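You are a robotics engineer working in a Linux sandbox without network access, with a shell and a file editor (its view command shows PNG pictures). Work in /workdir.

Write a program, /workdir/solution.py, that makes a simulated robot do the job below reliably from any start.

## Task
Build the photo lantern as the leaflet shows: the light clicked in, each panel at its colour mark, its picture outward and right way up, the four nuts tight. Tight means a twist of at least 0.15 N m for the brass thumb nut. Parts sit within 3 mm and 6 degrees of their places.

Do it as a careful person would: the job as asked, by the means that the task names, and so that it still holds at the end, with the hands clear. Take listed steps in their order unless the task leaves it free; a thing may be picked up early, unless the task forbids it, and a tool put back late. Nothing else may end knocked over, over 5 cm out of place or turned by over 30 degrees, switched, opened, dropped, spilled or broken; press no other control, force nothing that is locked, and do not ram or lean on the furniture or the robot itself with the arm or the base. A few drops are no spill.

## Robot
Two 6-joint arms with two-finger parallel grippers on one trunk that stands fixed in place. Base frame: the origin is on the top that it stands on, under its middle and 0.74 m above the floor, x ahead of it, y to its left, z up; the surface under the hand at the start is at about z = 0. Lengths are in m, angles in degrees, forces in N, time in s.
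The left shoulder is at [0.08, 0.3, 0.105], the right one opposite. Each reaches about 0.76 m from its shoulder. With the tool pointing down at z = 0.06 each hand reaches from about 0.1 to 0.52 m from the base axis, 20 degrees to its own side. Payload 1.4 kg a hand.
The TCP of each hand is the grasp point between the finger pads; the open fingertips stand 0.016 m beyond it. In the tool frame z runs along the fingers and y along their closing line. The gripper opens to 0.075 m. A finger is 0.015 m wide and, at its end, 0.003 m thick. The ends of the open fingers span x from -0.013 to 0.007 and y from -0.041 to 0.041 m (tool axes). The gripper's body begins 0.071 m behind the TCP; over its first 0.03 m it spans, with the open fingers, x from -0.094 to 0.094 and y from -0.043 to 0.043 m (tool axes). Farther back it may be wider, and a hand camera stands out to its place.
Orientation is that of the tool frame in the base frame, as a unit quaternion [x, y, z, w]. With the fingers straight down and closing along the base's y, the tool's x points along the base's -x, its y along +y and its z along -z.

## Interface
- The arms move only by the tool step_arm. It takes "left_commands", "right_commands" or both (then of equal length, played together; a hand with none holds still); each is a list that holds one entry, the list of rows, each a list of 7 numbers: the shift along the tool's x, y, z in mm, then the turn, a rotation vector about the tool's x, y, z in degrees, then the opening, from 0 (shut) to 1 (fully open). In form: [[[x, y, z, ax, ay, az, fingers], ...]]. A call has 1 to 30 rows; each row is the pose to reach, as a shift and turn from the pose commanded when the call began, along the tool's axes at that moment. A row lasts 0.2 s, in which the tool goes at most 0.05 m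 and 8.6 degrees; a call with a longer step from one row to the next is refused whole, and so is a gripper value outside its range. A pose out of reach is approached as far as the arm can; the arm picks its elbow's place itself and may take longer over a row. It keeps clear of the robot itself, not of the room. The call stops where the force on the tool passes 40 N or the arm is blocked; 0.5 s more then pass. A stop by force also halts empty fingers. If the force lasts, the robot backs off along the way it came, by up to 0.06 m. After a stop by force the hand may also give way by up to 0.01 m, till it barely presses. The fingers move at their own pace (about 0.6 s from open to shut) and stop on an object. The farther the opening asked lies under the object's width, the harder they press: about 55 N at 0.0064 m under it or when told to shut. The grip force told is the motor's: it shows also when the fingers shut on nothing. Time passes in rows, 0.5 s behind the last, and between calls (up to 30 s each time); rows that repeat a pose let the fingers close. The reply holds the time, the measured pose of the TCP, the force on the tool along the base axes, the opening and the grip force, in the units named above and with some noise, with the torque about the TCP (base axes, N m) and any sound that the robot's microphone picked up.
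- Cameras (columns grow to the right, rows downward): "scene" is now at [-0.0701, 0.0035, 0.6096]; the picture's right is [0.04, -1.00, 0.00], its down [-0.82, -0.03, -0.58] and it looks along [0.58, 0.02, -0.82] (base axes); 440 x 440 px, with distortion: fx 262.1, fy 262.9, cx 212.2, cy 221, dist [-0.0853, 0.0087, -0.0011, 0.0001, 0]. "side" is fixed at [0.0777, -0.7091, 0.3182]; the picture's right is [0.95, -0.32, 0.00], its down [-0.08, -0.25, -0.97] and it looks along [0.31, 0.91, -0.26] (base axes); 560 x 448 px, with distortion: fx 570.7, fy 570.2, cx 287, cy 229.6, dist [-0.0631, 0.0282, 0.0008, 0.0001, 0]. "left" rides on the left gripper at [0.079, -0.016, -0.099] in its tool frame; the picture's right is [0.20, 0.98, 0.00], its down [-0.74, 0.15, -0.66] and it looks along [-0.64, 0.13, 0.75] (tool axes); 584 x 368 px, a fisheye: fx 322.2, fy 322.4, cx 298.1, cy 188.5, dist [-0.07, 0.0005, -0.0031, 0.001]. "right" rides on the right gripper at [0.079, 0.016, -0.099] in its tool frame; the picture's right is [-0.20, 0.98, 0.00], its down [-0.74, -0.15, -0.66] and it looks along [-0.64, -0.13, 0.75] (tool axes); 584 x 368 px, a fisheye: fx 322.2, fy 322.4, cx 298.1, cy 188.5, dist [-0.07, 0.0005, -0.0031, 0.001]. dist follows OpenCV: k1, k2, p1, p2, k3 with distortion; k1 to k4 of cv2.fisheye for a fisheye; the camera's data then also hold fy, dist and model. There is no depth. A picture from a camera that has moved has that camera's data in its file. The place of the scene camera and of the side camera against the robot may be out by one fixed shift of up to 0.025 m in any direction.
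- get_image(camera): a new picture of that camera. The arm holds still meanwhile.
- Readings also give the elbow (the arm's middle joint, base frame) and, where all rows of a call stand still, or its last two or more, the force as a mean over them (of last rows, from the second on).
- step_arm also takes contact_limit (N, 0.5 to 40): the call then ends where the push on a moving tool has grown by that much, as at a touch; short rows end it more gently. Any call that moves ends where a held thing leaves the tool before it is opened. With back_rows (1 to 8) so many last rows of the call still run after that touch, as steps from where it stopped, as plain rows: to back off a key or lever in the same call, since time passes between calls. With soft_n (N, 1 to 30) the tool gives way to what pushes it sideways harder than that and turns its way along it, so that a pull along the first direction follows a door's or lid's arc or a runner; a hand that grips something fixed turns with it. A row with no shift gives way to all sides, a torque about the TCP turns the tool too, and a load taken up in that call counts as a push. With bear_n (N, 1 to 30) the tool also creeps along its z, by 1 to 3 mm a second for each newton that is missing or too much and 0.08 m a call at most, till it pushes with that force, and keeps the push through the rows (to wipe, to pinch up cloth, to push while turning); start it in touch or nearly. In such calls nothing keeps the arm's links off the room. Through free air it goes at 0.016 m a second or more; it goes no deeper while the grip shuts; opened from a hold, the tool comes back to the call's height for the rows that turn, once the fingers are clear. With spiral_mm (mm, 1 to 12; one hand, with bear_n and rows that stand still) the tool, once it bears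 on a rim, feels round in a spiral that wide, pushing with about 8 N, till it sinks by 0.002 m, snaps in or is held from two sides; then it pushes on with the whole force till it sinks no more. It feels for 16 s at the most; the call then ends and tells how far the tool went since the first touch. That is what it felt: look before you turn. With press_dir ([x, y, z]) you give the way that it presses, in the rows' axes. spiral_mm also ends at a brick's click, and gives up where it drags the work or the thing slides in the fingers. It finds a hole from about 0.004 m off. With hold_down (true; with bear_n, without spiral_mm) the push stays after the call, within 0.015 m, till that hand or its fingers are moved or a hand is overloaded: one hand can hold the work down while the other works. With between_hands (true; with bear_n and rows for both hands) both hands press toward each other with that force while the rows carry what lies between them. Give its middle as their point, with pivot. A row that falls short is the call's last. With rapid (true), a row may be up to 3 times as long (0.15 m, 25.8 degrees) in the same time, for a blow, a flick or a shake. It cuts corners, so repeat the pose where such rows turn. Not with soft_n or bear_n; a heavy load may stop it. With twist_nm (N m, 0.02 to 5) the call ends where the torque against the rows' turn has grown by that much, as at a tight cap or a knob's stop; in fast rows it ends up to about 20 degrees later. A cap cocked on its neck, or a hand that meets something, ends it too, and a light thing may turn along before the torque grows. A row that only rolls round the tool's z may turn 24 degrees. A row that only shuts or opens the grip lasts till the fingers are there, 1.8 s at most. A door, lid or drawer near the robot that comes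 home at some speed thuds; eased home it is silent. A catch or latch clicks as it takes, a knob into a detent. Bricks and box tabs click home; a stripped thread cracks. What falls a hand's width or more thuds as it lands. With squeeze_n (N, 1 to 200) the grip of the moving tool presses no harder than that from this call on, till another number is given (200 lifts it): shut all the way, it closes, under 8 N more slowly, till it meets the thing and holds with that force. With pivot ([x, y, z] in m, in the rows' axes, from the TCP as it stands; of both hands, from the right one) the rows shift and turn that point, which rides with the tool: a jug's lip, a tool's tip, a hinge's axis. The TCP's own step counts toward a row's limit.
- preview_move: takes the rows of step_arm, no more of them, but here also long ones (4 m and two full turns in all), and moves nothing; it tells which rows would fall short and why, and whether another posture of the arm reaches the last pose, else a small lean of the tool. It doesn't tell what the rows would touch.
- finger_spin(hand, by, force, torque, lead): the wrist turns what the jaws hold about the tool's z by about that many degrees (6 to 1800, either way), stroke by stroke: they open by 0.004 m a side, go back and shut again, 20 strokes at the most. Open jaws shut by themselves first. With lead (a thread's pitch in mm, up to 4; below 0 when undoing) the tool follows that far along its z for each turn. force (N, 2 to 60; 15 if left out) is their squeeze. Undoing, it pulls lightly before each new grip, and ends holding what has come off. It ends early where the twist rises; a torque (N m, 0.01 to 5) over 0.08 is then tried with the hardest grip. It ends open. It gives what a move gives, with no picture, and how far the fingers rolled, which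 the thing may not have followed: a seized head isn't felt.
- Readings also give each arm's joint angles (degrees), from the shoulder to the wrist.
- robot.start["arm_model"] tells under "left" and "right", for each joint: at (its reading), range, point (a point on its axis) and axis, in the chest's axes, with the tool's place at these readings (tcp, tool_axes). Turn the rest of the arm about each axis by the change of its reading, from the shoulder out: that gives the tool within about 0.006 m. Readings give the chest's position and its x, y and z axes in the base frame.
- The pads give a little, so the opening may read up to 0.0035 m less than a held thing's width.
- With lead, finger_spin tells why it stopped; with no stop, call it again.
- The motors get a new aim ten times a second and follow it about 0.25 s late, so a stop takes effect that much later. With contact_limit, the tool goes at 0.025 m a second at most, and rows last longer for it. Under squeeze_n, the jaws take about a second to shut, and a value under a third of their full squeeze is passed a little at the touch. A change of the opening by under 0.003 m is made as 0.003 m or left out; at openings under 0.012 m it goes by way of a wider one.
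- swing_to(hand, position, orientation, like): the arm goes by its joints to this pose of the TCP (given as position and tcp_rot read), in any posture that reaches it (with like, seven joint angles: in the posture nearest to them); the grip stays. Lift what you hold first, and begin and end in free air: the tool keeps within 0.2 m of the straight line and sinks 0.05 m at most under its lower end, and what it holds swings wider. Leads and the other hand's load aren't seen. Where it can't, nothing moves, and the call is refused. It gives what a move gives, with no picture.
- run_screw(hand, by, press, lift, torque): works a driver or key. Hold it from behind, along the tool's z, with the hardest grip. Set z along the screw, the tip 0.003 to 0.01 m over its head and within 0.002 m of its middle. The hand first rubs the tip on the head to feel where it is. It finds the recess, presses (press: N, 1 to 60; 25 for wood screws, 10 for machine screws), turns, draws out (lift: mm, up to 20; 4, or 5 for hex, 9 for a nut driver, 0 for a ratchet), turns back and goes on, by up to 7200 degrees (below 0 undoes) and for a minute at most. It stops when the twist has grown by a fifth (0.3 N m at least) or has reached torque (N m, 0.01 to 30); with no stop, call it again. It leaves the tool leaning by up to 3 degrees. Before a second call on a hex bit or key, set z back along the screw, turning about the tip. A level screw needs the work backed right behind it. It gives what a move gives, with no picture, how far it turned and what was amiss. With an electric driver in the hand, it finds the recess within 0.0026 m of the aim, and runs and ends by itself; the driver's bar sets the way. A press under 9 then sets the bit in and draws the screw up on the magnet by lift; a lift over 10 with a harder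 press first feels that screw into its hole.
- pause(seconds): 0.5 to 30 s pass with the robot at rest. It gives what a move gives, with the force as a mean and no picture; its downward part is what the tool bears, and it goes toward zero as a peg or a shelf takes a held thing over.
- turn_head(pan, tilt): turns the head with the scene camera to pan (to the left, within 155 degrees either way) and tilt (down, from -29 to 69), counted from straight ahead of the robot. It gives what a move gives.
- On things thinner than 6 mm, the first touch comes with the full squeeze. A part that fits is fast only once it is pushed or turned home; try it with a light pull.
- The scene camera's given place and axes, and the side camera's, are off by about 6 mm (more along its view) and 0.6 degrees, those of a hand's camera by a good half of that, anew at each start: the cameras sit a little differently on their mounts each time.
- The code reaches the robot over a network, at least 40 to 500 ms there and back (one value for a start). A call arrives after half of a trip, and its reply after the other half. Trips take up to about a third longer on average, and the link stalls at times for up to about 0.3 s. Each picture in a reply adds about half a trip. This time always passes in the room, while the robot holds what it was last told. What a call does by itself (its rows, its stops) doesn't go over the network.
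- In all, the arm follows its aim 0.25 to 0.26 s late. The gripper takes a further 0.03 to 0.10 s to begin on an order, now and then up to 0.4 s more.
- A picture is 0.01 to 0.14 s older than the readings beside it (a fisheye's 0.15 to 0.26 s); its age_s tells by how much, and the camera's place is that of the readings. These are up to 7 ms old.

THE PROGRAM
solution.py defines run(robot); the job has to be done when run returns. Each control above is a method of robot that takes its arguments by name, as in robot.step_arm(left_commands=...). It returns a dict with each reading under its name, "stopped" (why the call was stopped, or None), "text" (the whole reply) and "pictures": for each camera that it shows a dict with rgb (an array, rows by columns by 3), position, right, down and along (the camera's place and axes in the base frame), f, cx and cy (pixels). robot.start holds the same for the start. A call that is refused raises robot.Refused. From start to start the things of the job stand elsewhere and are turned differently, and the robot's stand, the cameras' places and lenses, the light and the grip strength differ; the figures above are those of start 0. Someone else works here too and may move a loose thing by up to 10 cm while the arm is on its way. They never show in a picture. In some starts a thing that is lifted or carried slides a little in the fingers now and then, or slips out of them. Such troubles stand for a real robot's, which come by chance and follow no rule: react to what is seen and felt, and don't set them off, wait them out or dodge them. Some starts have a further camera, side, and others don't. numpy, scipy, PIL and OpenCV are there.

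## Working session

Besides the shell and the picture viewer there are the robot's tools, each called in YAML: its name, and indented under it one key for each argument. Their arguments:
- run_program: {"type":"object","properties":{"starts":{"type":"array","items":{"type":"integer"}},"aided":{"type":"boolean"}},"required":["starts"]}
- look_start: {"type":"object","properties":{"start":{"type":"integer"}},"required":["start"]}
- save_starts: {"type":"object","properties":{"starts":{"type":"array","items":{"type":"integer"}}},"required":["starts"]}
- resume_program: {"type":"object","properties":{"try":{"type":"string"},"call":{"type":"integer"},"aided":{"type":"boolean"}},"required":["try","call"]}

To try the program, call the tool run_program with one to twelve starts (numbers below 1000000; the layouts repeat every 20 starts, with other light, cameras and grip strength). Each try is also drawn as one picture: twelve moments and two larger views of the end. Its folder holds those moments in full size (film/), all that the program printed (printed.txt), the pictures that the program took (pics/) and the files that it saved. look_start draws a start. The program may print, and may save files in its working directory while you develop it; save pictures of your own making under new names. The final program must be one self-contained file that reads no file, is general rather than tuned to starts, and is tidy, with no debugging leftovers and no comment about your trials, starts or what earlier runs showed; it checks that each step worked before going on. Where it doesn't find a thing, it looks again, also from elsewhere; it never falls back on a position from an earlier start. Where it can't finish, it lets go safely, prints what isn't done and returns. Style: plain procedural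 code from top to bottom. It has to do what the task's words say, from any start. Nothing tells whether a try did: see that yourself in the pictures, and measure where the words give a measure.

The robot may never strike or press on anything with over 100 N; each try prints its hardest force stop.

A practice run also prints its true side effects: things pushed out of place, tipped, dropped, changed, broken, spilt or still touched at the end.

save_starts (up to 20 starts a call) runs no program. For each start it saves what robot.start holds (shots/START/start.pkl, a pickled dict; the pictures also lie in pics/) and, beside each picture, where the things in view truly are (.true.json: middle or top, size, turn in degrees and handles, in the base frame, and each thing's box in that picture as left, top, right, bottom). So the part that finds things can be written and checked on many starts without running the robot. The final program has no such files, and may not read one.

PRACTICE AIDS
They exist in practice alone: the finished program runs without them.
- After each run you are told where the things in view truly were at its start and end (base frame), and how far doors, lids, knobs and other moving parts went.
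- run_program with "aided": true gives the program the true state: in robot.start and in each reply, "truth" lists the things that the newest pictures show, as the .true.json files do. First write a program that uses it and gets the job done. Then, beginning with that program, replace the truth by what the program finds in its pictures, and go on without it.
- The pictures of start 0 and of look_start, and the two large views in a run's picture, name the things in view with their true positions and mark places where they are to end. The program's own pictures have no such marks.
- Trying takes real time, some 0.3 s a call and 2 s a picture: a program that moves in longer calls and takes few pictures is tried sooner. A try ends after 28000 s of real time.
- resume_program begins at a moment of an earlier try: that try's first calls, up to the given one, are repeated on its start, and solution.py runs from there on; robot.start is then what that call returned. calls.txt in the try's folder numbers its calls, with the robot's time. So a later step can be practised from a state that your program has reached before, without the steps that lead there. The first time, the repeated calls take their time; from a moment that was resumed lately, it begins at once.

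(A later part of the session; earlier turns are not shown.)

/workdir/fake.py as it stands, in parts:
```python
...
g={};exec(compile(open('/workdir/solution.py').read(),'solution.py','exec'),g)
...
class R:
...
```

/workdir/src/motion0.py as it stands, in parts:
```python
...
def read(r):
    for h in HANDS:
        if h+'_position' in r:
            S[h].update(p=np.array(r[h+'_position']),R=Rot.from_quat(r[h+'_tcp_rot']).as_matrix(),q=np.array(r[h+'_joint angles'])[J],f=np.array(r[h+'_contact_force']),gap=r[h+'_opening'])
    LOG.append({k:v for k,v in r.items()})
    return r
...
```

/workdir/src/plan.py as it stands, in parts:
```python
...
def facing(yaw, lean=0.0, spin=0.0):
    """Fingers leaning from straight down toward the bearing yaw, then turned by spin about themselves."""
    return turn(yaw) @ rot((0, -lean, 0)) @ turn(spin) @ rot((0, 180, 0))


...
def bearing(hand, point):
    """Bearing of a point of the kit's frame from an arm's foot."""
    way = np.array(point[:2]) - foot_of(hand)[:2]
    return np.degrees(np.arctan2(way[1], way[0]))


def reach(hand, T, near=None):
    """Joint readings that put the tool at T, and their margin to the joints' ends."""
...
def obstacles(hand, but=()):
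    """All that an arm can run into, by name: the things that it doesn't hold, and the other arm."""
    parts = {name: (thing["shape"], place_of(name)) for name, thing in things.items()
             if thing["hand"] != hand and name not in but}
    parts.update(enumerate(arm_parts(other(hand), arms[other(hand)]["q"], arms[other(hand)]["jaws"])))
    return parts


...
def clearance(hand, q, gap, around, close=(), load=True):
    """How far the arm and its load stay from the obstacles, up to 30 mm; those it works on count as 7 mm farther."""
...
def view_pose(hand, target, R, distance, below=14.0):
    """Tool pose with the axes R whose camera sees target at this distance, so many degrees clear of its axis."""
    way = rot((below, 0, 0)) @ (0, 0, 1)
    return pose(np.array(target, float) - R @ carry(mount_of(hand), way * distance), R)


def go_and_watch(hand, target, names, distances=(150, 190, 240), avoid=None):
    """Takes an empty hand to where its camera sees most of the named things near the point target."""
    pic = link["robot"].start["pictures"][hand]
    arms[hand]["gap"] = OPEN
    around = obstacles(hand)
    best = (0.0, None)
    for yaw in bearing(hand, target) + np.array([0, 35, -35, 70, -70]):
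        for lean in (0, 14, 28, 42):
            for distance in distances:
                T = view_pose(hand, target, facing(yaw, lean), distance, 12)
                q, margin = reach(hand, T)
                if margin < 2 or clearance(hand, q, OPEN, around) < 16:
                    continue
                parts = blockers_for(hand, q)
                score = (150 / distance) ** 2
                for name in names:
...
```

```bash
cd /workdir && cat src/find.py src/hold.py src/exp5.py src/dbg.py fake.py replay.py dev.py mk.sh
```

```text
# ---------------------------------------------------------------- finding the kit

def colour_masks(pic):
    """Where a picture shows each of the four colours of the marks and panels."""
    hue, saturation, light = cv2.split(cv2.cvtColor(pic["rgb"], cv2.COLOR_RGB2HSV).astype(int))
    masks = {"green": (hue > 38) & (hue < 88) & (saturation > 70),
             "blue": (hue > 98) & (hue < 130) & (saturation > 70),
             "red": ((hue < 6) | (hue > 170)) & (saturation > 140),
             "yellow": (hue > 18) & (hue < 33) & (saturation > 165)}
    return {colour: (mask & (light > 25)).astype(np.float32) for colour, mask in masks.items()}


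def mark_score(masks, pixels_of):
    """How well the four colour marks match, where pixels_of gives the pixels of a point of the base."""
    total = 0
    for colour, yaw in SIDES.items():
        mask = cv2.GaussianBlur(masks[colour], (0, 0), 1.2)
        on = sum(sample(mask, pixels_of(turn(yaw) @ (55.4, y, 26))) for y in np.linspace(-18, 18, 5)) / 5
        off = sum(sample(mask, pixels_of(turn(yaw) @ (x, y, 26))) for x in (36, 76) for y in (-10, 10)) / 4
        total = total + np.sqrt(np.maximum(on - off, 0))
    return total


def kit_in_scene(pic):
    """The base's pose in the robot's frame, roughly, from the head's camera; None if it isn't seen."""
    back, masks = inv(stated_pose(pic)), colour_masks(pic)
    grid = np.stack([*np.meshgrid(np.arange(120, 560, 4.0), np.arange(-300, 300, 4.0))], -1)
    grid = np.dstack([grid, 0 * grid[..., 0]])
    best = (1.6, None)
    for yaw in range(-42, 43, 6):
        score = mark_score(masks, lambda p: project(pic, carry(back, grid + turn(yaw) @ p)))
        if score.max() > best[0]:
            best = (score.max(), pose(grid.reshape(-1, 3)[score.argmax()], turn(yaw)))
    log("kit in scene", best[0], None if best[1] is None else six(best[1]))  #DBG
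    return best[1]


def spot_base(pic):
    """Takes in where the colour marks lie in a hand's picture, however far from where they were expected."""
    hand = pic["hand"]
    shifts = np.stack(np.meshgrid(np.arange(-110, 111, 2.0), np.arange(-110, 111, 2.0)), -1)
    T = in_camera(hand, "base")
    score = mark_score(colour_masks(pic), lambda p: project(pic, carry(T, p)) + shifts)
    log("spot", hand, score.max(), shifts.reshape(-1, 2)[score.argmax()])  #DBG
    if score.max() < 1.8:
        return False
    found = project(pic, carry(T, (0, 0, 26))) + shifts.reshape(-1, 2)[score.argmax()]
    for noise in (20.0, 5.0):
        def pixel(x):
            return project(pic, carry(in_camera(hand, "base", x), (0, 0, 26)))
        H = linearise(pixel, blocks_between(hand, "base"))
        condition(H, H @ belief["P"] @ H.T + noise ** 2 * np.eye(2), found - pixel(belief["x"]), np.zeros((2, 2)))
    return True


def sight_fingers(pic):
    """Learns from the open fingers in its picture how a hand's camera sits on its mount."""
    hand = pic["hand"]
    put("fingers", pose(), (0.5, 0.2, 0.5, 0.1, 0.1, 0.1), hand, open_fingers_shape(arms[hand]["gap"]))
    shape = things["fingers"]["shape"]
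    T = in_camera(hand, "fingers")
    H = linearise(lambda x: six(inv(T) @ in_camera(hand, "fingers", x)), [hand + " mount", "fingers"])
    del things["fingers"]
    S = H @ belief["P"] @ H.T
    L = np.linalg.cholesky(S)
    z, cov, share, count = fit([(pic, shape, lambda z: T @ nudge(L @ z), [])], np.ones(6), reaches=(6, 4, 2), wide=True)
    log("   fingers", hand, share, count, L @ z)  #DBG
    if share > 0.75:
        condition(H, S, L @ z, L @ cov @ L.T)
    return share > 0.75


def calibrate(hand):
    """Learns an arm's errors from several views of the base."""
    side = 1 if hand == "left" else -1
    ahead = bearing(hand, (0, 0))
    good, mounted = 0, sight_fingers(dict(link["robot"].start["pictures"][hand], hand=hand))
    for yaw, lean, spin, distance in ((0, 20, 0, 300), (10, 30, -45, 290), (-10, 30, 50, 290), (5, 14, 0, 250)):
        T = view_pose(hand, (0, 0, 26), facing(ahead + yaw * side, lean, spin * side), distance, 20)
        T[2, 3] = max(T[2, 3], 185)
        q, margin = reach(hand, T)
        if margin < 1:
            continue
        travel(hand, q)
        pic = look(hand)
        mounted = mounted or sight_fingers(pic)
        if good or spot_base(pic):
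            good += bool(sight(pic, "base"))
            sight(pic, "board")
    log("calibrated", hand, good, *[value(hand + k) for k in (" mount", " joints", " foot")], value("kit"))  #DBG
    if good < 2:
        raise Failed("the base wasn't found with the %s hand's camera" % hand)


def find_kit(robot):
    set_up_arms(robot)
    kit = kit_in_scene(robot.start["pictures"]["scene"])
    set_up_belief(kit)
    put("base", pose(), np.full(6, 0.01), shape=base_shape(), middle=(0, 0, 50))
    put("board", pose(), (0.3, 0.3, 0.1, 0.03, 0.03, 0.1), shape=board_shape())
    put("room", pose(), np.zeros(6), shape=room_shape([foot_of("left"), foot_of("right"), from_robot()[:3, 3]]))
    for k, pin in enumerate(PINS):
        put("post %d" % k, pose((*pin, MAT_TOP)), (0.8, 0.8, 0.2, 0.4, 0.4, 2), shape=post_shape(), middle=(0, 0, 45))
    for k, stand in enumerate(STANDS):
        put("panel %d" % k, pose((*stand, MAT_TOP), turn(180)), (1.2, 2, 0.2, 0.2, 2, 1), shape=panel_shape(),
            middle=(0, 0, 10))
    for hand in HANDS:
        now = tool(hand)
        glide(hand, pose(now[:3, 3] + (-6, 0, 45), rot((0, -12, 0)) @ now[:3, :3]), 20)
        follow(hand, joint_path(hand, arms[hand]["goal"], rest_joints(hand)))
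    for hand in HANDS:
        calibrate(hand)
        rest(hand)
    put("room", pose(), np.zeros(6), shape=room_shape([foot_of("left"), foot_of("right"), from_robot()[:3, 3]]))


# ---------------------------------------------------------------- picking up and fitting in

PAD = np.array([-2.0, 0.0, 7.5])
HOVER = 3.5
SLIDE = np.array([1.0, 0.1, 1.0, 0.15, 1.5, 0.15])


def grip(point, yaw, lean):
    """The tool's pose, in a part's frame, with its pads at point."""
    return pose(point, facing(yaw, lean)) @ pose(-PAD)


def choose_grip(name, options, gap, rise, fall, close, wanted=9.0):
    """The first of the options (hand, grip, goal) that has reach and room at both ends, or else the best."""
    start = place_of(name)
    around = {key: part for key, part in obstacles("left").items() if isinstance(key, str)}
    best = (0.25, None)
    for hand, G, goal in options:
        stops = [start @ G, goal @ G, lifted(goal @ G, fall), lifted(start @ G, rise),
                 lifted(goal @ G, fall / 2), lifted(start @ G, rise / 2)]
        score, joints = 1.0, []
        for T in stops:
            q, margin = reach(hand, T)
            joints.append(q)
            score = min(score, margin / 5)
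            if score <= best[0]:
                break
        for q in joints:
            if score > best[0]:
                score = min(score, clearance(hand, q, gap, around, (name, *close)) / wanted)
        if score > best[0]:
            best = (score, (hand, G, goal))
            if score >= 1:
                break
    if best[1] is None:
        raise Failed("no way was found to hold the %s" % name)
    log("grip", name, best[0], best[1][0], "fingers", (start @ best[1][1])[:3, 2], best[1][1][:3, 3])  #DBG
    return best[1]


def in_tool_axes(name, sigma):
    """The covariance of a held thing's pose whose spread is given along the tool's axes."""
    R = np.kron(np.eye(2), things[name]["pose"][:3, :3])
    return R.T @ np.diag(np.square(sigma)) @ R


def take_hold(hand, name, point, flat):
    """Notes a thing as held at its point: the pads centre it and square it to themselves."""
    X = inv(tool(hand)) @ place_of(name)
    across = X[1, :3]
    if flat:
        k = np.abs(across).argmax()
        squared = np.eye(3)[k] * np.sign(across[k])
    else:
        squared = unit(across * (1, 1, 0))
    R = X[:3, :3] @ rot(np.degrees(np.cross(squared, across)))
    log("   held at", carry(X, point), "gap", arms[hand]["gap"], np.degrees(np.cross(squared, across)))  #DBG
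    put(name, pose(carry(X, point) * (1, 0, 1), R) @ pose(-np.array(point)), np.zeros(6), hand, middle=point)
    loosen(name, in_tool_axes(name, (0.6, 0.25, 0.6, 0.4, 0.8, 0.4 if flat else 1.0)))
    things[name]["width"] = arms[hand]["gap"]


def pick(hand, name, G, width, rise, doubt, flat, spare=14.0):
    """Grips a thing, looking at it from above and again between the fingers; False if it isn't got."""
    above = need(hand, lifted(place_of(name) @ G, rise), reach(hand, place_of(name) @ G)[0])
    around = obstacles(hand)
    wide = [gap for gap in (OPEN, (OPEN + width + spare) / 2) if clearance(hand, above, gap, around, [name]) > 10]
    travel(hand, above, (wide + [width + spare])[0])
    loosen(name, doubt)
    if not observe(hand, name)[0]:
        return False
    glide(hand, lifted(place_of(name) @ G, rise), jaws=width + spare)
    blocked = glide(hand, place_of(name) @ G, 7)
    log("   arrived", difference(place_of(name) @ G, tool(hand)))  #DBG
    if not blocked and np.linalg.norm(difference(place_of(name) @ G, tool(hand))[:3]) < 4:
        learn_sag(hand)
        loosen(name, np.array(doubt) / 3)
        if sight(look(hand), name) != 0:
            glide(hand, place_of(name) @ G)
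            set_jaws(hand, 0)
            if width - 4.5 < arms[hand]["gap"] < width + 1.5 and arms[hand]["gap"] > 0.4:
                take_hold(hand, name, carry(G, PAD), flat)
                return True
            log("   bad gap", arms[hand]["gap"])  #DBG
            set_jaws(hand, width + spare)
    glide(hand, lifted(tool_at(hand, arms[hand]["goal"]), rise))
    return False


def holding(name, T):
    """The tool's pose that puts the held thing at T."""
    return T @ inv(in_holder(name))


def still_held(name):
    gap, width = arms[things[name]["hand"]]["gap"], things[name]["width"]
    return gap > max(width - 3, width / 2)


def measure_held(name, others, slide=1.0):
    """Looks at the held thing, and at the things it is to meet, with both cameras."""
    hand = things[name]["hand"]
    for scale in (slide, 5.0):
        loosen(name, in_tool_axes(name, SLIDE * scale))
        shares = [observe(h, *others, name)[-1] for h in (hand, other(hand))]
        if any(shares):
            return True
    return False


def ramp_to(hand, q, gain):
    """Comes down to q the same way each time, so that friction leaves the same lag, and learns that lag."""
    arm = arms[hand]
    rise = jacobian(hand, q)[2]
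    ways = np.where(np.abs(rise) > 0.4, np.sign(rise), 1)
    aim = q + arm["sag"] - ways * FRICTION
    aims = [aim + ways * (0.8, 1, 1, 0.9, 0.9, 0.9) * k for k in (1, 1, 1, 0.75, 0.5, 0.25, 0)]
    arm["goal"] = q
    play(hand, in_rows(hand, arm["aim"], np.clip(aims, arm["limits"][:, 0] + 0.2, arm["limits"][:, 1] - 0.2)))
    arm["sag"] += gain * np.clip(q - arm["q"], -0.8, 0.8)


def sink(name, goal, points, tolerance, depth, others):
    """Brings points of the held thing just over their places at goal(), and lowers it by the shoulder alone.

    The other joints stay stuck where they are, so the thing comes down where it was measured.
    Returns how far it went in."""
    hand = things[name]["hand"]
    arm = arms[hand]
    points = np.array(points, float)
    shoulder = np.eye(6)[1]
    for n in range(18):
        q = need(hand, holding(name, goal()))
        shoulder_up = shoulder / jacobian(hand, q, carry(in_holder(name), points[0]))[2, 1]
        ramp_to(hand, q + shoulder_up * (HOVER + 2 * (n == 0)), max(0.8 / (1 + 0.4 * n), 0.25))
        if n == 1:
            measure_held(name, others, 0.2)
        down = tool_at(hand, arm["q"] + shoulder * (q - arm["q"])) @ in_holder(name)
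        miss = (carry(down, points) - carry(goal(), points)) @ goal()[:3, :2]
        log("   home", n, miss.ravel(), "z", (carry(place_of(name), points[0]) - carry(goal(), points[0]))[2].round(1))  #DBG
        if n and (np.abs(miss) < np.array(tolerance) * (1 + n / 16)).all():
            break
    height = (carry(place_of(name), points[0]) - carry(goal(), points[0]))[2]
    arm["goal"] = arm["q"] - shoulder_up * (height + depth)
    play(hand, [arm["aim"] - shoulder_up * (height + depth) * k for k in (0.2, 0.4, 0.6, 0.8, 1, 1)])
    off = carry(place_of(name), points[0]) - carry(goal(), points[0])
    log("   sank", off, arm["force"])  #DBG
    return -off[2] if np.hypot(off[0], off[1]) < 3 else 0.0


def wiggle(name, T, size, spin):
    """Circles the held thing's aim round T, so that it can fall into a hole that it stands on."""
    hand = things[name]["hand"]
    path = [arms[hand]["goal"]]
    for k in range(19):
        r, a = min(1, (k + 1) / 4, (18 - k) / 5), k * np.pi / 3.5
        shaken = pose(T[:3, 3] + r * size * np.array([np.cos(a), np.sin(a), 0]),
                      turn(r * spin * np.sin(0.6 * a)) @ T[:3, :3])
        path.append(need(hand, holding(name, shaken), path[-1]))
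    follow(hand, path[1:])


def lower(name, T, slack=1.2, step=7.0):
    """Lowers a held thing, which is guided, to T; wiggles it where it hangs. True if it gets there."""
    hand = things[name]["hand"]
    stuck = 0
    while stuck < 4:
        above = place_of(name)[2, 3] - T[2, 3]
        level = max(above - (14 if stuck else 32), 0)
        glide(hand, holding(name, lifted(T, level - 2.5)), step)
        if place_of(name)[2, 3] - T[2, 3] - level > slack:
            stuck += 1
            wiggle(name, lifted(T, max(place_of(name)[2, 3] - T[2, 3] - 5, -3)), 1.5 + stuck, 1.0 + stuck)
        log("   lower", level, difference(place_of(name), T), arms[hand]["force"], stuck)  #DBG
        if place_of(name)[2, 3] - T[2, 3] < slack:
            return True
    return False


def press(hand, tip, force, rows=6):
    """Leans the joints' aims off their places so that a point of the tool pushes straight down with force."""
    arm = arms[hand]
    torques = np.degrees(jacobian(hand, arm["q"], tip)[2]) * -force / 1000
    aim = np.clip(arm["q"] + arm["sag"] + torques / STIFFNESS, arm["limits"][:, 0] + 0.2, arm["limits"][:, 1] - 0.2)
    arm["goal"] = arm["q"].copy()
    return play(hand, in_rows(hand, arm["aim"], np.linspace(arm["aim"], aim, rows + 1)[1:]))


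def ease(hand):
    """Takes the aims back to where the joints are, so that the hand pushes on nothing."""
    arm = arms[hand]
    arm["goal"] = arm["q"].copy()
    play(hand, in_rows(hand, arm["aim"], np.linspace(arm["aim"], arm["q"] + arm["sag"], 4)[1:]))


def let_go(name, sigma, rise, spare=10.0):
    """Opens the fingers a little and draws them off upward."""
    hand = things[name]["hand"]
    ease(hand)
    put(name, place_of(name), sigma)
    set_jaws(hand, things[name]["width"] + spare)
    glide(hand, lifted(tool(hand), rise), 9)


def rough(word):
    return [carry(from_robot(), np.array(o['centre'])*1000) for o in truth(word)]
def main(robot):
    find_kit(robot)
    checkpoint('kit')
    c=rough('puck')[0]
    put('light',pose((c[0],c[1],10)),(3,3,.3,.3,.3,.1),shape=light_shape(),middle=(0,0,12))
    D=pose((0,0,BASE_TOP))
    options=[]
    for lean in (15,22,30,38):
        for hand in sorted(HANDS,key=lambda h:np.linalg.norm(foot_of(h)-c)):
            for end in range(-180,180,15):
                if abs(wrap(end-bearing(hand,(0,0))))<80:
                    for yaw in bearing(hand,c)+np.array([0,-40,40]):
                        options.append((hand,grip((0,0,13),yaw,lean),D@pose((0,0,0),turn(end-yaw))))
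    t=time.time()
    hand,G,D=choose_grip('light',options,44+8,35,105,('board','base'))
    log('chosen',time.time()-t,(D@G)[:3,2])
    log('pick',pick(hand,'light',G,44,35,(3,3,.2,.2,.2,.1),False))
    glide(hand,lifted(tool(hand),35))
    travel(hand,holding('light',lifted(D,105)))
    glide(hand,holding('light',lifted(D,20)))
    go_and_watch(other(hand),(0,0,40),['light','base'])
    measure_held('light',[])
    checkpoint('over')
    for k in range(3):
        d=sink('light',lambda:lifted(D,RING_TOP-BASE_TOP),[(0,0,0)],(.3,.3),5,[])
        if d>2:break
        wiggle('light',lifted(D,-1),3,0)
        log('wiggled',difference(place_of('light'),D))
        if place_of('light')[2,3]<BASE_TOP+2:break
    checkpoint('sunk')
    for f in (4,8,12,16,20,25,30):
        press(hand,carry(in_holder('light'),(0,0,0)),f,3)
        log('press',f,difference(place_of('light'),D),arms[hand]['force'],arms[hand]['torque'],arms[hand]['aim']-arms[hand]['q'])
        if 'click' in link['heard']:break
    let_go('light',(1,1,2,1,1,.1),100,7)
    observe(other(hand),'light');observe(hand,'light');log('light',six(place_of('light')))
    checkpoint('light')
import pickle, os, time
np.set_printoptions(suppress=True, linewidth=220, precision=2)
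DBG = {"calls": [], "pics": 0, "sights": []}
def log(*a):
    with open(DBG.get("logfile", "log.txt"), "a") as f: print(f"[{len(DBG['calls'])+DBG.get('first',0)}]", *a, file=f)
def log_reply(hand, reply):
    extra = [l for l in reply["text"].split("\n") if l and not l.startswith(("time", "left_", "right_", "chest", "head", "left joints", "right joints"))]
    if extra: log("   TEXT", extra)
def log_pic(pic):
    pic["n"] = len(DBG["calls"]) + DBG.get("first", 0)
def log_sight(pic, name, view, z, L, share, count, good):
    log("   sight", pic["hand"], name, "ok" if good else "BAD", f"{share:.2f} {count} z2={z@z:.1f}", L @ z)
    if "hook" in DBG: DBG["hook"](pic, name, view, z, good)
def truth(word):
    for c in DBG["calls"][::-1]:
        if c[2].get("truth"): return [o for o in c[2]["truth"] if word in o["name"]]
    return [o for o in link["robot"].start.get("truth", []) if word in o["name"]]
class Recorder:
    def __init__(s, robot): s.r = robot; s.start = robot.start; s.Refused = robot.Refused
    def __getattr__(s, k):
        def call(**kw):
            r = getattr(s.r, k)(**kw); DBG["calls"].append((k, kw, r)); return r
        return call
def checkpoint(tag):
    if "hook" in DBG: return
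    pickle.dump(dict(arms=arms, belief=belief, things=things, link={k: v for k, v in link.items() if k not in ("robot", "reply")}, n=len(DBG["calls"]) + DBG.get("first", 0)), open(f"cp_{tag}.pkl", "wb"))
    log("CHECKPOINT", tag)
def restore(robot, path):
    c = pickle.load(open(path, "rb")); arms.update(c["arms"]); belief.update(c["belief"]); things.update(c["things"]); link.update(c["link"]); link["robot"] = robot; DBG["first"] = c["n"]
def run(robot):
    rec = Recorder(robot)
    try: main(rec)
    except BaseException:
        import traceback; log(traceback.format_exc()); print(traceback.format_exc()[-600:])
    finally:
        if "hook" not in DBG: pickle.dump((dict(robot.start), DBG["calls"]), open("log.pkl", "wb"))
"""dry run of solution.py on an ideal arm with static pictures (checks reach and syntax)"""
import sys,pickle,numpy as np,os
g={};exec(compile(open('/workdir/solution.py').read(),'solution.py','exec'),g)
st=pickle.load(open(f'/workdir/shots/{sys.argv[1]}/start.pkl','rb'))
os.makedirs('/tmp/fake',exist_ok=True);os.chdir('/tmp/fake');open('log.txt','w')
class R:
    start=st;Refused=ValueError
    def __init__(s): s.T={h:g['read_pose'](st,h) for h in g['HANDS']};s.op={h:.075 for h in s.T};s.t=0;s.w={}
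    def rep(s):
        r=dict(stopped=None,text='',time=s.t)
        for h in s.T:
            q=g['solve'](h,lambda q:g['chain'](h,q)[0],s.T[h],g['arms'][h]['q'])[0]
            r.update({h+'_position':s.T[h][:3,3]/1000,h+'_tcp_rot':g['Rotation'].from_matrix(s.T[h][:3,:3]).as_quat(),h+'_joint angles':np.insert(q,2,0),h+'_opening':s.op[h],h+'_contact_force':[0,0,0],h+'_ft_torque':[0,0,0]})
        return r
    def pause(s,**k):return s.rep()
    def step_arm(s,**k):
        for h in s.T:
            if h+'_commands' in k:
                rows=np.array(k[h+'_commands'][0]);s.t+=len(rows)*.2+.5;s.T[h]=s.T[h]@g['nudge'](rows[-1]);s.op[h]=rows[-1,6]*.075 if rows[-1,6]>0 else s.op[h]-.014 if s.w.get(h,1)>0 else s.op[h];s.w[h]=rows[-1,6];assert len(rows)<=30 and np.linalg.norm(np.diff(np.vstack([np.zeros(7),rows]),axis=0)[:,3:6],axis=1).max()<(25 if k.get('rapid') else 8.6)
        return s.rep()
    def get_image(s,camera):
        p=dict(st['pictures'][camera]);C=s.T[camera]@g['arms'][camera]['mount']
        p.update(position=C[:3,3]/1000,right=C[:3,0],down=C[:3,1],along=C[:3,2]);return dict(pictures={camera:p})
import json;st['truth']=json.load(open(f'/workdir/shots/{sys.argv[1]}/pics/000_scene.true.json'))['things']
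g['spot_base']=lambda p:True;g['sight']=lambda *a,**k:1.0
r=R();g['run'](r);print(r.t);print(''.join(l for l in open('log.txt') if 'home' not in l)[-int(sys.argv[2]) if len(sys.argv)>2 else -1200:])
"""replay(run_dir, hook=None, sol=None, upto=None): runs the run's solution.py (or sol) against the recorded replies. returns globals"""
import sys,pickle,numpy as np,os
class End(BaseException):pass
def replay(run,hook=None,sol=None,upto=None,patch=None,before=None):
    run=os.path.abspath(run);g={};f=sol or run+'/solution.py';exec(compile(open(f).read(),f,'exec'),g)
    st,calls=pickle.load(open(run+'/log.pkl','rb'))
    os.makedirs('/tmp/replay',exist_ok=True);g['DBG']['logfile']='/tmp/replay/log.txt';open('/tmp/replay/log.txt','w')
    g['DBG']['hook']=(lambda *a:hook(g,*a)) if hook else (lambda *a:None)
    class R:
        start=st;Refused=ValueError;i=0
        def __getattr__(s,k):
            def call(**kw):
                if R.i>=len(calls) or (upto and R.i+g['DBG'].get('first',0)>=upto):raise End()
                if before:before(g,R.i+g['DBG'].get('first',0),k,kw)
                c=calls[R.i];R.i+=1
                if c[0]!=k:print('replay diverges at',R.i,k,c[0]);raise End()
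                return c[2]
            return call
    if patch:patch(g)
    cwd=os.getcwd();os.chdir('/tmp/replay')
    try:g['main'](g['Recorder'](R()))
    except End:pass
    finally:os.chdir(cwd)
    return g
import pickle,json,glob,sys,os,time
for _n in ('head','geo','fit','shapes'):
    if os.path.exists(f'/workdir/src/{_n}.py'): exec(compile(open(f'/workdir/src/{_n}.py').read(),f'/workdir/src/{_n}.py','exec'))
np.set_printoptions(suppress=True,linewidth=200,precision=2)
def shots(run):
    L=pickle.load(open(run+'/log.pkl','rb'));out=[];last=None
    for r in L:
        if 'left_position' in r:last=r
        for h,c in r.get('pictures',{}).items(): out.append((h,c,last,r))
    return out
def base_of(n):
    b=[o for o in json.load(open(f'/workdir/shots/{n%20}/pics/000_scene.true.json'))['things'] if o['name']=='lantern base'][0]['centre']
    return np.array([b[0]*1000,b[1]*1000,0])
def draw(pic,items,z=2,crop=None,flip=True):
    im=cv2.resize(pic['rgb'][:,:,::-1],None,fx=z,fy=z,interpolation=cv2.INTER_CUBIC)
    for E,T,col in items:
        if not len(E):continue
        uv,al,n,w=piece_geometry(pic,E,T)
        for u,a,nn,ww in zip(uv,al,n,w):
            for sg in ((1,-1) if ww>0 else (0,)):
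                p=[tuple(int(v) for v in ((u+sg*nn*ww+k*a*0.6+0.5)*z-0.5)*16) for k in(1,-1)]
                cv2.line(im,p[0],p[1],col,1,cv2.LINE_AA,4)
    if crop is not None:
        x0,y0,x1,y1=[int(max(v,0)*z) for v in crop];im=im[y0:y1,x0:x1]
    return np.ascontiguousarray(im[::-1,::-1]) if flip else im
def tile(ims,n,path='/workdir/view/a.png'):
    h=max(i.shape[0] for i in ims);w=max(i.shape[1] for i in ims)
    ims=[cv2.copyMakeBorder(i,0,h-i.shape[0],0,w-i.shape[1],0) for i in ims]
    ims+=[ims[0]*0]*(-len(ims)%n)
    cv2.imwrite(path,np.vstack([np.hstack(ims[i:i+n]) for i in range(0,len(ims),n)]))
#!/bin/bash
# mk.sh file... : dev build
cd /workdir; cat src/head.py src/geo.py src/fit.py src/shapes.py src/arm.py src/est.py src/plan.py src/find.py $(ls src/hold.py src/steps.py src/nuts.py 2>/dev/null) src/dbg.py "$@" > solution.py
```

```bash
cd /workdir && cat > t10.py <<'EOF'
import sys
sys.argv=['fake.py','0','10']
src=open('fake.py').read().replace("r=R();g['run'](r)","""
def gw(hand,target,names,**k):
    globals().update({k:v for k,v in g.items() if not k.startswith('__')})
    around=obstacles(hand)
    for yaw in bearing(hand, target) + np.array([0, 35, -35]):
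        for lean in (0, 14, 28, 42,55):
            for distance in (150,190,240,300):
                T = view_pose(hand, target, facing(yaw, lean), distance, 12)
                q, margin = reach(hand, T)
                if margin>2:
                    c={n:round(clearance(hand,q,75,{n:p}),0) for n,p in around.items()}
                    print(round(yaw),lean,distance,T[:3,3],round(margin),{n:v for n,v in c.items() if v<16})
    raise SystemExit
g['go_and_watch']=gw
r=R();g['run'](r)""")
exec(src)
EOF
OMP_NUM_THREADS=1 python3 t10.py 2>&1 | head -70
```

```text
48 14 150 [-1.02  0.81 72.59] 26 {'base': np.float64(-1.0), 'light': np.float64(14.0), 0: np.float64(-17.0), 1: np.float64(-45.0), 2: np.float64(-21.0), 3: np.float64(-22.0), 4: np.float64(-47.0), 5: np.float64(-45.0)}
48 14 190 [-21.93 -16.65 101.88] 23 {'base': np.float64(8.0), 0: np.float64(-20.0), 1: np.float64(-43.0), 2: np.float64(-19.0), 3: np.float64(-18.0), 4: np.float64(-54.0), 5: np.float64(-50.0)}
48 14 240 [-48.08 -38.47 138.48] 18 {0: np.float64(8.0), 1: np.float64(-39.0), 2: np.float64(8.0), 3: np.float64(-10.0), 4: np.float64(-52.0), 5: np.float64(-52.0)}
48 14 300 [-79.46 -64.66 182.41] 11 {1: np.float64(-6.0), 4: np.float64(-28.0), 5: np.float64(-21.0)}
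48 28 150 [-6.26 -5.07 71.61] 51 {'base': np.float64(3.0), 'light': np.float64(14.0), 0: np.float64(-25.0), 1: np.float64(-45.0), 2: np.float64(-20.0), 3: np.float64(-24.0), 4: np.float64(-36.0), 5: np.float64(-38.0)}
48 28 190 [-31.36 -27.22  93.5 ] 48 {0: np.float64(-14.0), 1: np.float64(-40.0), 2: np.float64(-13.0), 3: np.float64(-19.0), 4: np.float64(-40.0), 5: np.float64(-40.0)}
48 28 240 [-62.74 -54.91 120.87] 43 {1: np.float64(-15.0), 3: np.float64(2.0), 4: np.float64(-16.0), 5: np.float64(-2.0)}
48 28 300 [-100.39  -88.13  153.71] 35 {4: np.float64(15.0)}
48 42 150 [-11.2  -10.6   68.74] 61 {'base': np.float64(-9.0), 'light': np.float64(14.0), 0: np.float64(-19.0), 1: np.float64(-40.0), 2: np.float64(-20.0), 3: np.float64(-22.0), 4: np.float64(-34.0), 5: np.float64(-10.0)}
48 42 190 [-39.16 -35.96  81.95] 55 {0: np.float64(5.0), 1: np.float64(-24.0), 2: np.float64(1.0), 3: np.float64(-15.0), 4: np.float64(2.0), 5: np.float64(13.0)}
48 42 240 [-74.12 -67.67  98.45] 48 {1: np.float64(2.0), 3: np.float64(15.0)}
48 42 300 [-116.08 -105.72  118.26] 43 {}
48 55 150 [-15.24 -15.13  64.55] 44 {'base': np.float64(-10.0), 'light': np.float64(14.0), 0: np.float64(-3.0), 1: np.float64(-25.0), 2: np.float64(-12.0), 3: np.float64(-19.0), 4: np.float64(7.0)}
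48 55 190 [-44.54 -41.99  68.97] 36 {1: np.float64(-16.0), 3: np.float64(-3.0)}
48 55 240 [-81.17 -75.58  74.49] 28 {}
48 55 300 [-125.13 -115.87   81.12] 21 {}
83 14 150 [-1.3   0.08 72.59] 23 {'base': np.float64(-4.0), 'light': np.float64(14.0), 0: np.float64(-25.0), 1: np.float64(-46.0), 2: np.float64(-21.0), 3: np.float64(-18.0), 4: np.float64(-47.0), 5: np.float64(-46.0)}
83 14 190 [ -8.42 -26.22 101.88] 20 {'base': np.float64(2.0), 0: np.float64(-14.0), 1: np.float64(-41.0), 2: np.float64(-19.0), 3: np.float64(-9.0), 4: np.float64(-53.0), 5: np.float64(-43.0)}
83 14 240 [-17.32 -59.09 138.48] 14 {'base': np.float64(6.0), 1: np.float64(-40.0), 2: np.float64(-13.0), 3: np.float64(-17.0), 4: np.float64(-46.0), 5: np.float64(-23.0)}
83 14 300 [-28.   -98.54 182.41] 6 {1: np.float64(3.0), 4: np.float64(-36.0), 5: np.float64(1.0)}
83 28 150 [-2.22 -7.74 71.61] 43 {'base': np.float64(-1.0), 'light': np.float64(14.0), 0: np.float64(-24.0), 1: np.float64(-39.0), 2: np.float64(-25.0), 3: np.float64(-25.0), 4: np.float64(-39.0), 5: np.float64(-20.0)}
83 28 190 [-10.08 -40.29  93.5 ] 40 {'base': np.float64(2.0), 0: np.float64(-1.0), 1: np.float64(-38.0), 2: np.float64(-21.0), 3: np.float64(-15.0), 4: np.float64(-50.0), 5: np.float64(0.0)}
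83 28 240 [-19.9  -80.96 120.87] 34 {'base': np.float64(14.0), 1: np.float64(-9.0), 2: np.float64(-2.0), 3: np.float64(-10.0), 4: np.float64(-21.0)}
83 28 300 [ -31.68 -129.77  153.71] 25 {4: np.float64(8.0)}
83 42 150 [ -3.09 -15.1   68.74] 61 {'base': np.float64(-8.0), 'light': np.float64(13.0), 0: np.float64(-5.0), 1: np.float64(-39.0), 2: np.float64(-24.0), 3: np.float64(-24.0), 4: np.float64(-40.0)}
83 42 190 [-11.45 -51.92  81.95] 59 {'base': np.float64(1.0), 1: np.float64(-25.0), 2: np.float64(-16.0), 3: np.float64(-13.0), 4: np.float64(-2.0)}
83 42 240 [-21.9  -97.95  98.45] 52 {'panel 1': np.float64(5.0), 1: np.float64(7.0), 2: np.float64(12.0), 3: np.float64(5.0)}
83 42 300 [ -34.44 -153.18  118.26] 41 {}
83 55 150 [ -3.8  -21.13  64.55] 51 {'base': np.float64(-7.0), 'panel 1': np.float64(13.0), 'light': np.float64(14.0), 0: np.float64(13.0), 1: np.float64(-25.0), 2: np.float64(-20.0), 3: np.float64(-24.0), 4: np.float64(2.0)}
83 55 190 [-12.4  -59.95  68.97] 47 {'base': np.float64(1.0), 'panel 1': np.float64(-1.0), 1: np.float64(-18.0), 2: np.float64(-5.0), 3: np.float64(-7.0)}
83 55 240 [ -23.14 -108.47   74.49] 43 {'panel 1': np.float64(-2.0)}
83 55 300 [ -36.04 -166.69   81.12] 37 {'panel 1': np.float64(12.0), 'panel 2': np.float64(8.0)}
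13 14 150 [-0.37  1.25 72.59] 23 {'base': np.float64(-2.0), 'light': np.float64(13.0), 0: np.float64(-11.0), 1: np.float64(-43.0), 2: np.float64(-20.0), 3: np.float64(-20.0), 4: np.float64(-46.0), 5: np.float64(-47.0)}
13 14 190 [-27.52  -1.05 101.88] 19 {'base': np.float64(-3.0), 0: np.float64(-24.0), 1: np.float64(-41.0), 2: np.float64(-11.0), 3: np.float64(-19.0), 4: np.float64(-53.0), 5: np.float64(-47.0), 6: np.float64(8.0)}
13 14 240 [-61.45  -3.94 138.48] 12 {'base': np.float64(1.0), 0: np.float64(-14.0), 1: np.float64(-35.0), 3: np.float64(5.0), 4: np.float64(-50.0), 5: np.float64(-43.0), 6: np.float64(-20.0)}
13 14 300 [-102.17   -7.39  182.41] 3 {1: np.float64(-18.0), 4: np.float64(-21.0), 5: np.float64(-41.0), 6: np.float64(-25.0)}
13 28 150 [-8.04 -0.56 71.61] 43 {'base': np.float64(-7.0), 'light': np.float64(13.0), 0: np.float64(-18.0), 1: np.float64(-54.0), 2: np.float64(-20.0), 3: np.float64(-20.0), 4: np.float64(-56.0), 5: np.float64(-56.0), 6: np.float64(6.0)}
13 28 190 [-41.3   -4.31  93.5 ] 39 {'base': np.float64(-3.0), 0: np.float64(-20.0), 1: np.float64(-37.0), 2: np.float64(-0.0), 3: np.float64(-13.0), 4: np.float64(-29.0), 5: np.float64(-51.0), 6: np.float64(-17.0)}
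13 28 240 [-82.88  -8.99 120.87] 32 {'base': np.float64(8.0), 0: np.float64(5.0), 1: np.float64(-19.0), 3: np.float64(14.0), 4: np.float64(-11.0), 5: np.float64(-31.0), 6: np.float64(-28.0)}
13 28 300 [-132.78  -14.61  153.71] 23 {5: np.float64(9.0), 6: np.float64(-4.0)}
13 42 150 [-15.25  -2.26  68.74] 61 {'base': np.float64(-9.0), 'light': np.float64(13.0), 0: np.float64(-25.0), 1: np.float64(-41.0), 2: np.float64(-6.0), 3: np.float64(-20.0), 4: np.float64(-19.0), 5: np.float64(-32.0), 6: np.float64(8.0)}
13 42 190 [-52.71  -7.    81.95] 58 {'base': np.float64(-3.0), 0: np.float64(-15.0), 1: np.float64(-20.0), 2: np.float64(13.0), 3: np.float64(4.0), 4: np.float64(9.0), 5: np.float64(-13.0), 6: np.float64(-0.0)}
13 42 240 [-99.53 -12.92  98.45] 51 {1: np.float64(13.0), 6: np.float64(6.0)}
13 42 300 [-155.72  -20.02  118.26] 40 {'room': np.float64(-12.0)}
13 55 150 [-21.16  -3.65  64.55] 51 {'base': np.float64(-5.0), 'light': np.float64(13.0), 0: np.float64(-17.0), 1: np.float64(-25.0), 2: np.float64(-2.0), 3: np.float64(-6.0), 4: np.float64(15.0), 5: np.float64(13.0)}
13 55 190 [-60.57  -8.85  68.97] 47 {'base': np.float64(-3.0), 0: np.float64(-1.0), 1: np.float64(1.0), 3: np.float64(11.0)}
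13 55 240 [-109.84  -15.35   74.49] 42 {}
Traceback (most recent call last):
  File "solution.py", line 1478, in run
    try: main(rec)
         ~~~~^^^^^
  File "solution.py", line 1505, in main
    go_and_watch(other(hand),(0,0,40),['light','base'])
    ~~~~~~~~~~~~^^^^^^^^^^^^^^^^^^^^^^^^^^^^^^^^^^^^^^^
  File "<string>", line 38, in gw
SystemExit

45.80000000000002
stemExit
```

View /workdir/start0/pics/000_scene.png

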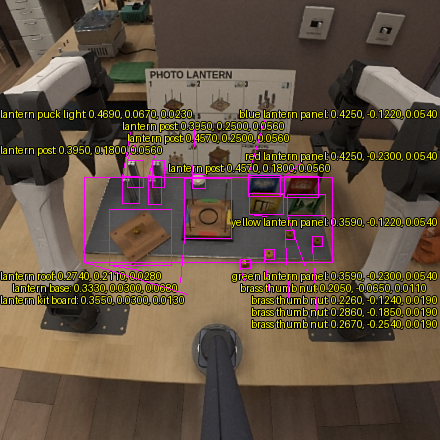

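View /workdir/start0/pics/000_side.png

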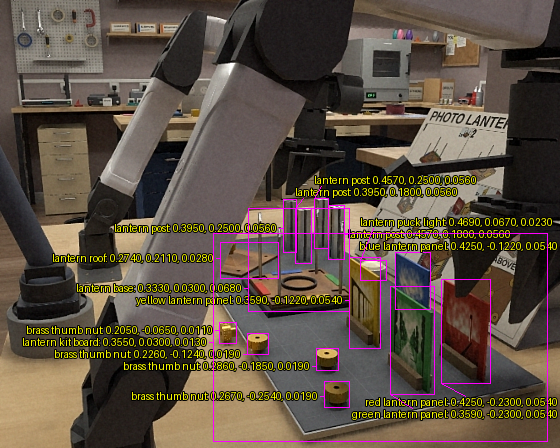

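```bash
cd /workdir && sed -i 's/distances=(150, 190, 240), avoid/distances=(170, 205, 240, 280, 330), avoid/; s/for lean in (0, 14, 28, 42):/for lean in (14, 28, 42, 55, 66):/' src/plan.py && ./mk.sh src/exp5.py && OMP_NUM_THREADS=1 python3 fake.py 0 1500
```

```text
 in run
    try: main(rec)
         ~~~~^^^^^
  File "solution.py", line 1505, in main
    go_and_watch(other(hand),(0,0,40),['light','base'])
    ~~~~~~~~~~~~^^^^^^^^^^^^^^^^^^^^^^^^^^^^^^^^^^^^^^^
  File "solution.py", line 1123, in go_and_watch
    travel(hand, best[1], OPEN)
    ~~~~~~^^^^^^^^^^^^^^^^^^^^^
  File "solution.py", line 1078, in travel
    stopped = follow(hand, route(hand, goal, gap), jaws)
                           ~~~~~^^^^^^^^^^^^^^^^^
  File "solution.py", line 1070, in route
    raise Failed("the %s arm found no free way" % hand)
Failed: the right arm found no free way

45.80000000000002
. 0. 0. 0.]
[12]    route left [0, 4] 0
[13]    fingers right 0.9861111111111112 71 [ 0.27  3.93 -0.36 -0.2   0.09  0.06]
[13]    route right [0, 4] 0
[15]    route right [0, 4] 0
[17]    route right [0, 4] 0
[19]    route right [0, 4] 0
[21] calibrated right 4 [-0.1  -3.66  0.53  0.19 -0.08 -0.05] [0. 0. 0. 0. 0. 0.] [0. 0. 0. 0. 0. 0.] [0. 0. 0. 0. 0. 0.]
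[21]    route right [0, 4] 0
[22] CHECKPOINT kit
[22] grip light 1.0 left fingers [ 0.33 -0.19 -0.93] [-4.05  2.31 19.2 ]
[22] chosen 1.143371820449829 [ 0.19 -0.32 -0.93]
[22]    route left [0, 5, 4] 0
[26]    arrived [ 0.29  0.17  1.17 -0.2  -0.04 -0.01]
[29]    held at [-2.48  0.28  6.68] gap 44.0 [ 0.13 -0.07  0.  ]
[29] pick True
[30]    route left [0, 3, 4] 0
[32]    watch right ['light', 'base'] 145.31806845174182 (np.float64(13.272306977062804), 55, 240)
[32] Traceback (most recent call last):
  File "solution.py", line 1478, in run
    try: main(rec)
         ~~~~^^^^^
  File "solution.py", line 1505, in main
    go_and_watch(other(hand),(0,0,40),['light','base'])
    ~~~~~~~~~~~~^^^^^^^^^^^^^^^^^^^^^^^^^^^^^^^^^^^^^^^
  File "solution.py", line 1123, in go_and_watch
    travel(hand, best[1], OPEN)
    ~~~~~~^^^^^^^^^^^^^^^^^^^^^
  File "solution.py", line 1078, in travel
    stopped = follow(hand, route(hand, goal, gap), jaws)
                           ~~~~~^^^^^^^^^^^^^^^^^
  File "solution.py", line 1070, in route
    raise Failed("the %s arm found no free way" % hand)
Failed: the right arm found no free way
```

run_program:
  starts: [0]
  aided: true

```text
start 0: the program ran to its end; ended at 54 s after 29 calls; force stops 0; side effects: none; picture: runs/009_start0/film.png
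truly, at the start (base frame, m): lantern post middle [0.457, 0.18, 0.056], turned -90.0 degrees; red lantern panel middle [0.425, -0.23, 0.054], turned -90.0 degrees; lantern post middle [0.395, 0.18, 0.056], turned -90.0 degrees; yellow lantern panel middle [0.359, -0.122, 0.054], turned -90.0 degrees; lantern post middle [0.457, 0.25, 0.056], turned -90.0 degrees; green lantern panel middle [0.359, -0.23, 0.054], turned -90.0 degrees; lantern post middle [0.395, 0.25, 0.056], turned -90.0 degrees; blue lantern panel middle [0.425, -0.122, 0.054], turned -90.0 degrees; lantern roof middle [0.274, 0.211, 0.028], turned -46.0 degrees; lantern puck light middle [0.469, 0.067, 0.023], turned -5.0 degrees; brass thumb nut middle [0.205, -0.065, 0.011], turned 93.0 degrees; brass thumb nut middle [0.226, -0.124, 0.019], turned -26.0 degrees; brass thumb nut middle [0.286, -0.185, 0.019], turned 178.0 degrees; brass thumb nut middle [0.267, -0.254, 0.019], turned -90.0 degrees; lantern base middle [0.333, 0.03, 0.068], turned -90.0 degrees; lantern kit board middle [0.355, 0.03, 0.013], turned -90.0 degrees
truly, at the end (base frame, m): lantern post middle [0.457, 0.18, 0.056], turned -90.0 degrees; red lantern panel middle [0.425, -0.23, 0.054], turned -90.0 degrees; lantern post middle [0.395, 0.18, 0.056], turned -90.0 degrees; yellow lantern panel middle [0.359, -0.122, 0.054], turned -90.0 degrees; lantern post middle [0.457, 0.25, 0.056], turned -90.0 degrees; green lantern panel middle [0.359, -0.23, 0.054], turned -90.0 degrees; lantern post middle [0.395, 0.25, 0.056], turned -90.0 degrees; blue lantern panel middle [0.425, -0.122, 0.054], turned -90.0 degrees; lantern roof middle [0.274, 0.211, 0.028], turned -46.0 degrees; lantern puck light middle [0.469,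 0.067, 0.023], turned -5.0 degrees; brass thumb nut middle [0.205, -0.065, 0.011], turned 93.0 degrees; brass thumb nut middle [0.226, -0.124, 0.019], turned -26.0 degrees; brass thumb nut middle [0.286, -0.185, 0.019], turned 178.0 degrees; brass thumb nut middle [0.267, -0.254, 0.019], turned -90.0 degrees; lantern kit board middle [0.355, 0.03, 0.013], turned -90.0 degrees; photo lantern leaflet middle [0.611, 0.007, 0.133], turned -88.0 degrees
Traceback (most recent call last):
  File "solution.py", line 1478, in run
    try: main(rec)
         ~~~~^^^^^
  File "solution.py", line 1503, in main
    travel(hand,holding('light',lifted(D,105)))
    ~~~~~~^^^^^^^^^^^^^^^^^^^^^^^^^^^^^^^^^^^^^
  File "solution.py", line 1076, in travel
    goal = need(hand, goal, reach(hand, goal)[0])
  File "solution.py", line 962, in need
    raise Failed("a pose is out of the %s arm's reach" % hand)
<run_path>.Failed: a pose is out of the left arm's reach
```

```bash
cd /workdir && cat runs/009_start0/log.txt | cut -c1-230
```

```text
[0] kit in scene 3.1937459 [356.  32.   0.   0.   0.   0.]
[4]    fingers left 0.9444444444444444 68 [ 3.18  5.24 -4.13 -0.12 -0.    0.05]
[4]    route left [0, 4] 0
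[6] spot left 3.7426448 [-34.   8.]
[6]    sight left base ok 0.92 241 z2=3.0 [-4.34 -0.78  2.37  0.19 -3.36  1.2 ]
[6]    sight left board ok 0.70 87 z2=2.4 [ 0.1   0.39  0.48  0.04 -0.06  0.05]
[6]    route left [0, 4] 0
[8]    sight left base ok 0.90 236 z2=9.0 [-1.61 -1.73  4.83 -1.02 -0.14  0.22]
[8]    sight left board ok 0.71 51 z2=0.6 [-0.24  0.17  0.08  0.04  0.03  0.01]
[8]    route left [0, 4] 0
[10]    sight left base ok 0.89 225 z2=7.0 [ 0.92  2.06  0.3   0.15 -0.1   0.12]
[10]    sight left board ok 0.82 73 z2=1.4 [-0.21  0.17  0.09  0.03 -0.03  0.1 ]
[10]    route left [0, 4] 0
[12]    sight left base ok 0.88 220 z2=0.4 [-0.25 -0.18 -0.2  -0.01  0.07  0.  ]
[12]    sight left board ok 0.69 68 z2=0.4 [-0.    0.1  -0.01 -0.01  0.03  0.03]
[12] calibrated left 4 [-2.9  -4.97  3.96  0.14  0.09 -0.01] [-0.69 -0.56  0.4   5.35 -1.56 -0.57] [ 0.58  0.49  4.26  0.27 -0.41 -0.01] [-23.22  -3.15  -0.11  -0.02   0.01   0.1 ]
[12]    route left [0, 4] 0
[13]    fingers right 0.9861111111111112 71 [ 0.17  3.92 -0.21 -0.2   0.1   0.06]
[13]    route right [0, 4] 0
[15] spot right 3.9855905 [16. -6.]
[15]    sight right base ok 0.93 240 z2=5.1 [ 3.05  2.66 -6.41 -0.05  1.78  0.5 ]
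[15]    sight right board ok 0.67 72 z2=0.3 [ 0.02 -0.05  0.06 -0.   -0.07 -0.03]
[15]    route right [0, 4] 0
[17]    sight right base ok 0.91 232 z2=7.4 [-0.82  1.87  0.98  0.   -0.06  0.09]
[17]    sight right board ok 0.77 62 z2=0.6 [-0.02 -0.1   0.04 -0.08 -0.05 -0.06]
[17]    route right [0, 4] 0
[19]    sight right base ok 0.90 227 z2=2.8 [-1.08 -0.07 -0.85 -0.02  0.14  0.17]
[19]    sight right board ok 0.75 59 z2=1.0 [-0.07 -0.01  0.    0.12 -0.    0.01]
[19]    route right [0, 4] 0
[21]    sight right base ok 0.92 229 z2=2.2 [ 0.74  0.01  0.8  -0.01 -0.08  0.02]
[21]    sight right board ok 0.76 77 z2=0.8 [ 0.   -0.18  0.06 -0.05 -0.04 -0.01]
[21] calibrated right 4 [ 0.58 -3.89  0.21  0.08 -0.1  -0.17] [ 0.63 -0.26 -0.43  0.65  3.65  1.88] [-0.49 -1.47  4.52 -0.31 -0.93  0.18] [-23.92  -1.54  -0.24   0.01   0.02  -0.4 ]
[21]    route right [0, 4] 0
[22] CHECKPOINT kit
[22] grip light 1.0 left fingers [ 0.37  0.07 -0.93] [-4.58 -0.87 19.2 ]
[22] chosen 1.2124629020690918 [ 0.19 -0.32 -0.93]
[22]    route left [0, 5, 4] 0
[24]    sight left board ok 0.95 21 z2=1.3 [-0.13  0.35  0.32 -0.14  0.04  0.12]
[24]    sight left light ok 0.57 37 z2=0.2 [-0.99  0.5   0.18  0.06 -0.02  0.  ]
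[26]    arrived [-0.28  0.71 -0.06 -0.01  0.33 -0.33]
[27]    sight left light BAD 0.47 30 z2=3.3 [ 1.44  0.54  0.4   0.01  0.04 -0.  ]
[28] pick False
[29] Traceback (most recent call last):
  File "solution.py", line 1478, in run
    try: main(rec)
         ~~~~^^^^^
  File "solution.py", line 1503, in main
    travel(hand,holding('light',lifted(D,105)))
    ~~~~~~^^^^^^^^^^^^^^^^^^^^^^^^^^^^^^^^^^^^^
  File "solution.py", line 1076, in travel
    goal = need(hand, goal, reach(hand, goal)[0])
  File "solution.py", line 962, in need
    raise Failed("a pose is out of the %s arm's reach" % hand)
<run_path>.Failed: a pose is out of the left arm's reach
```

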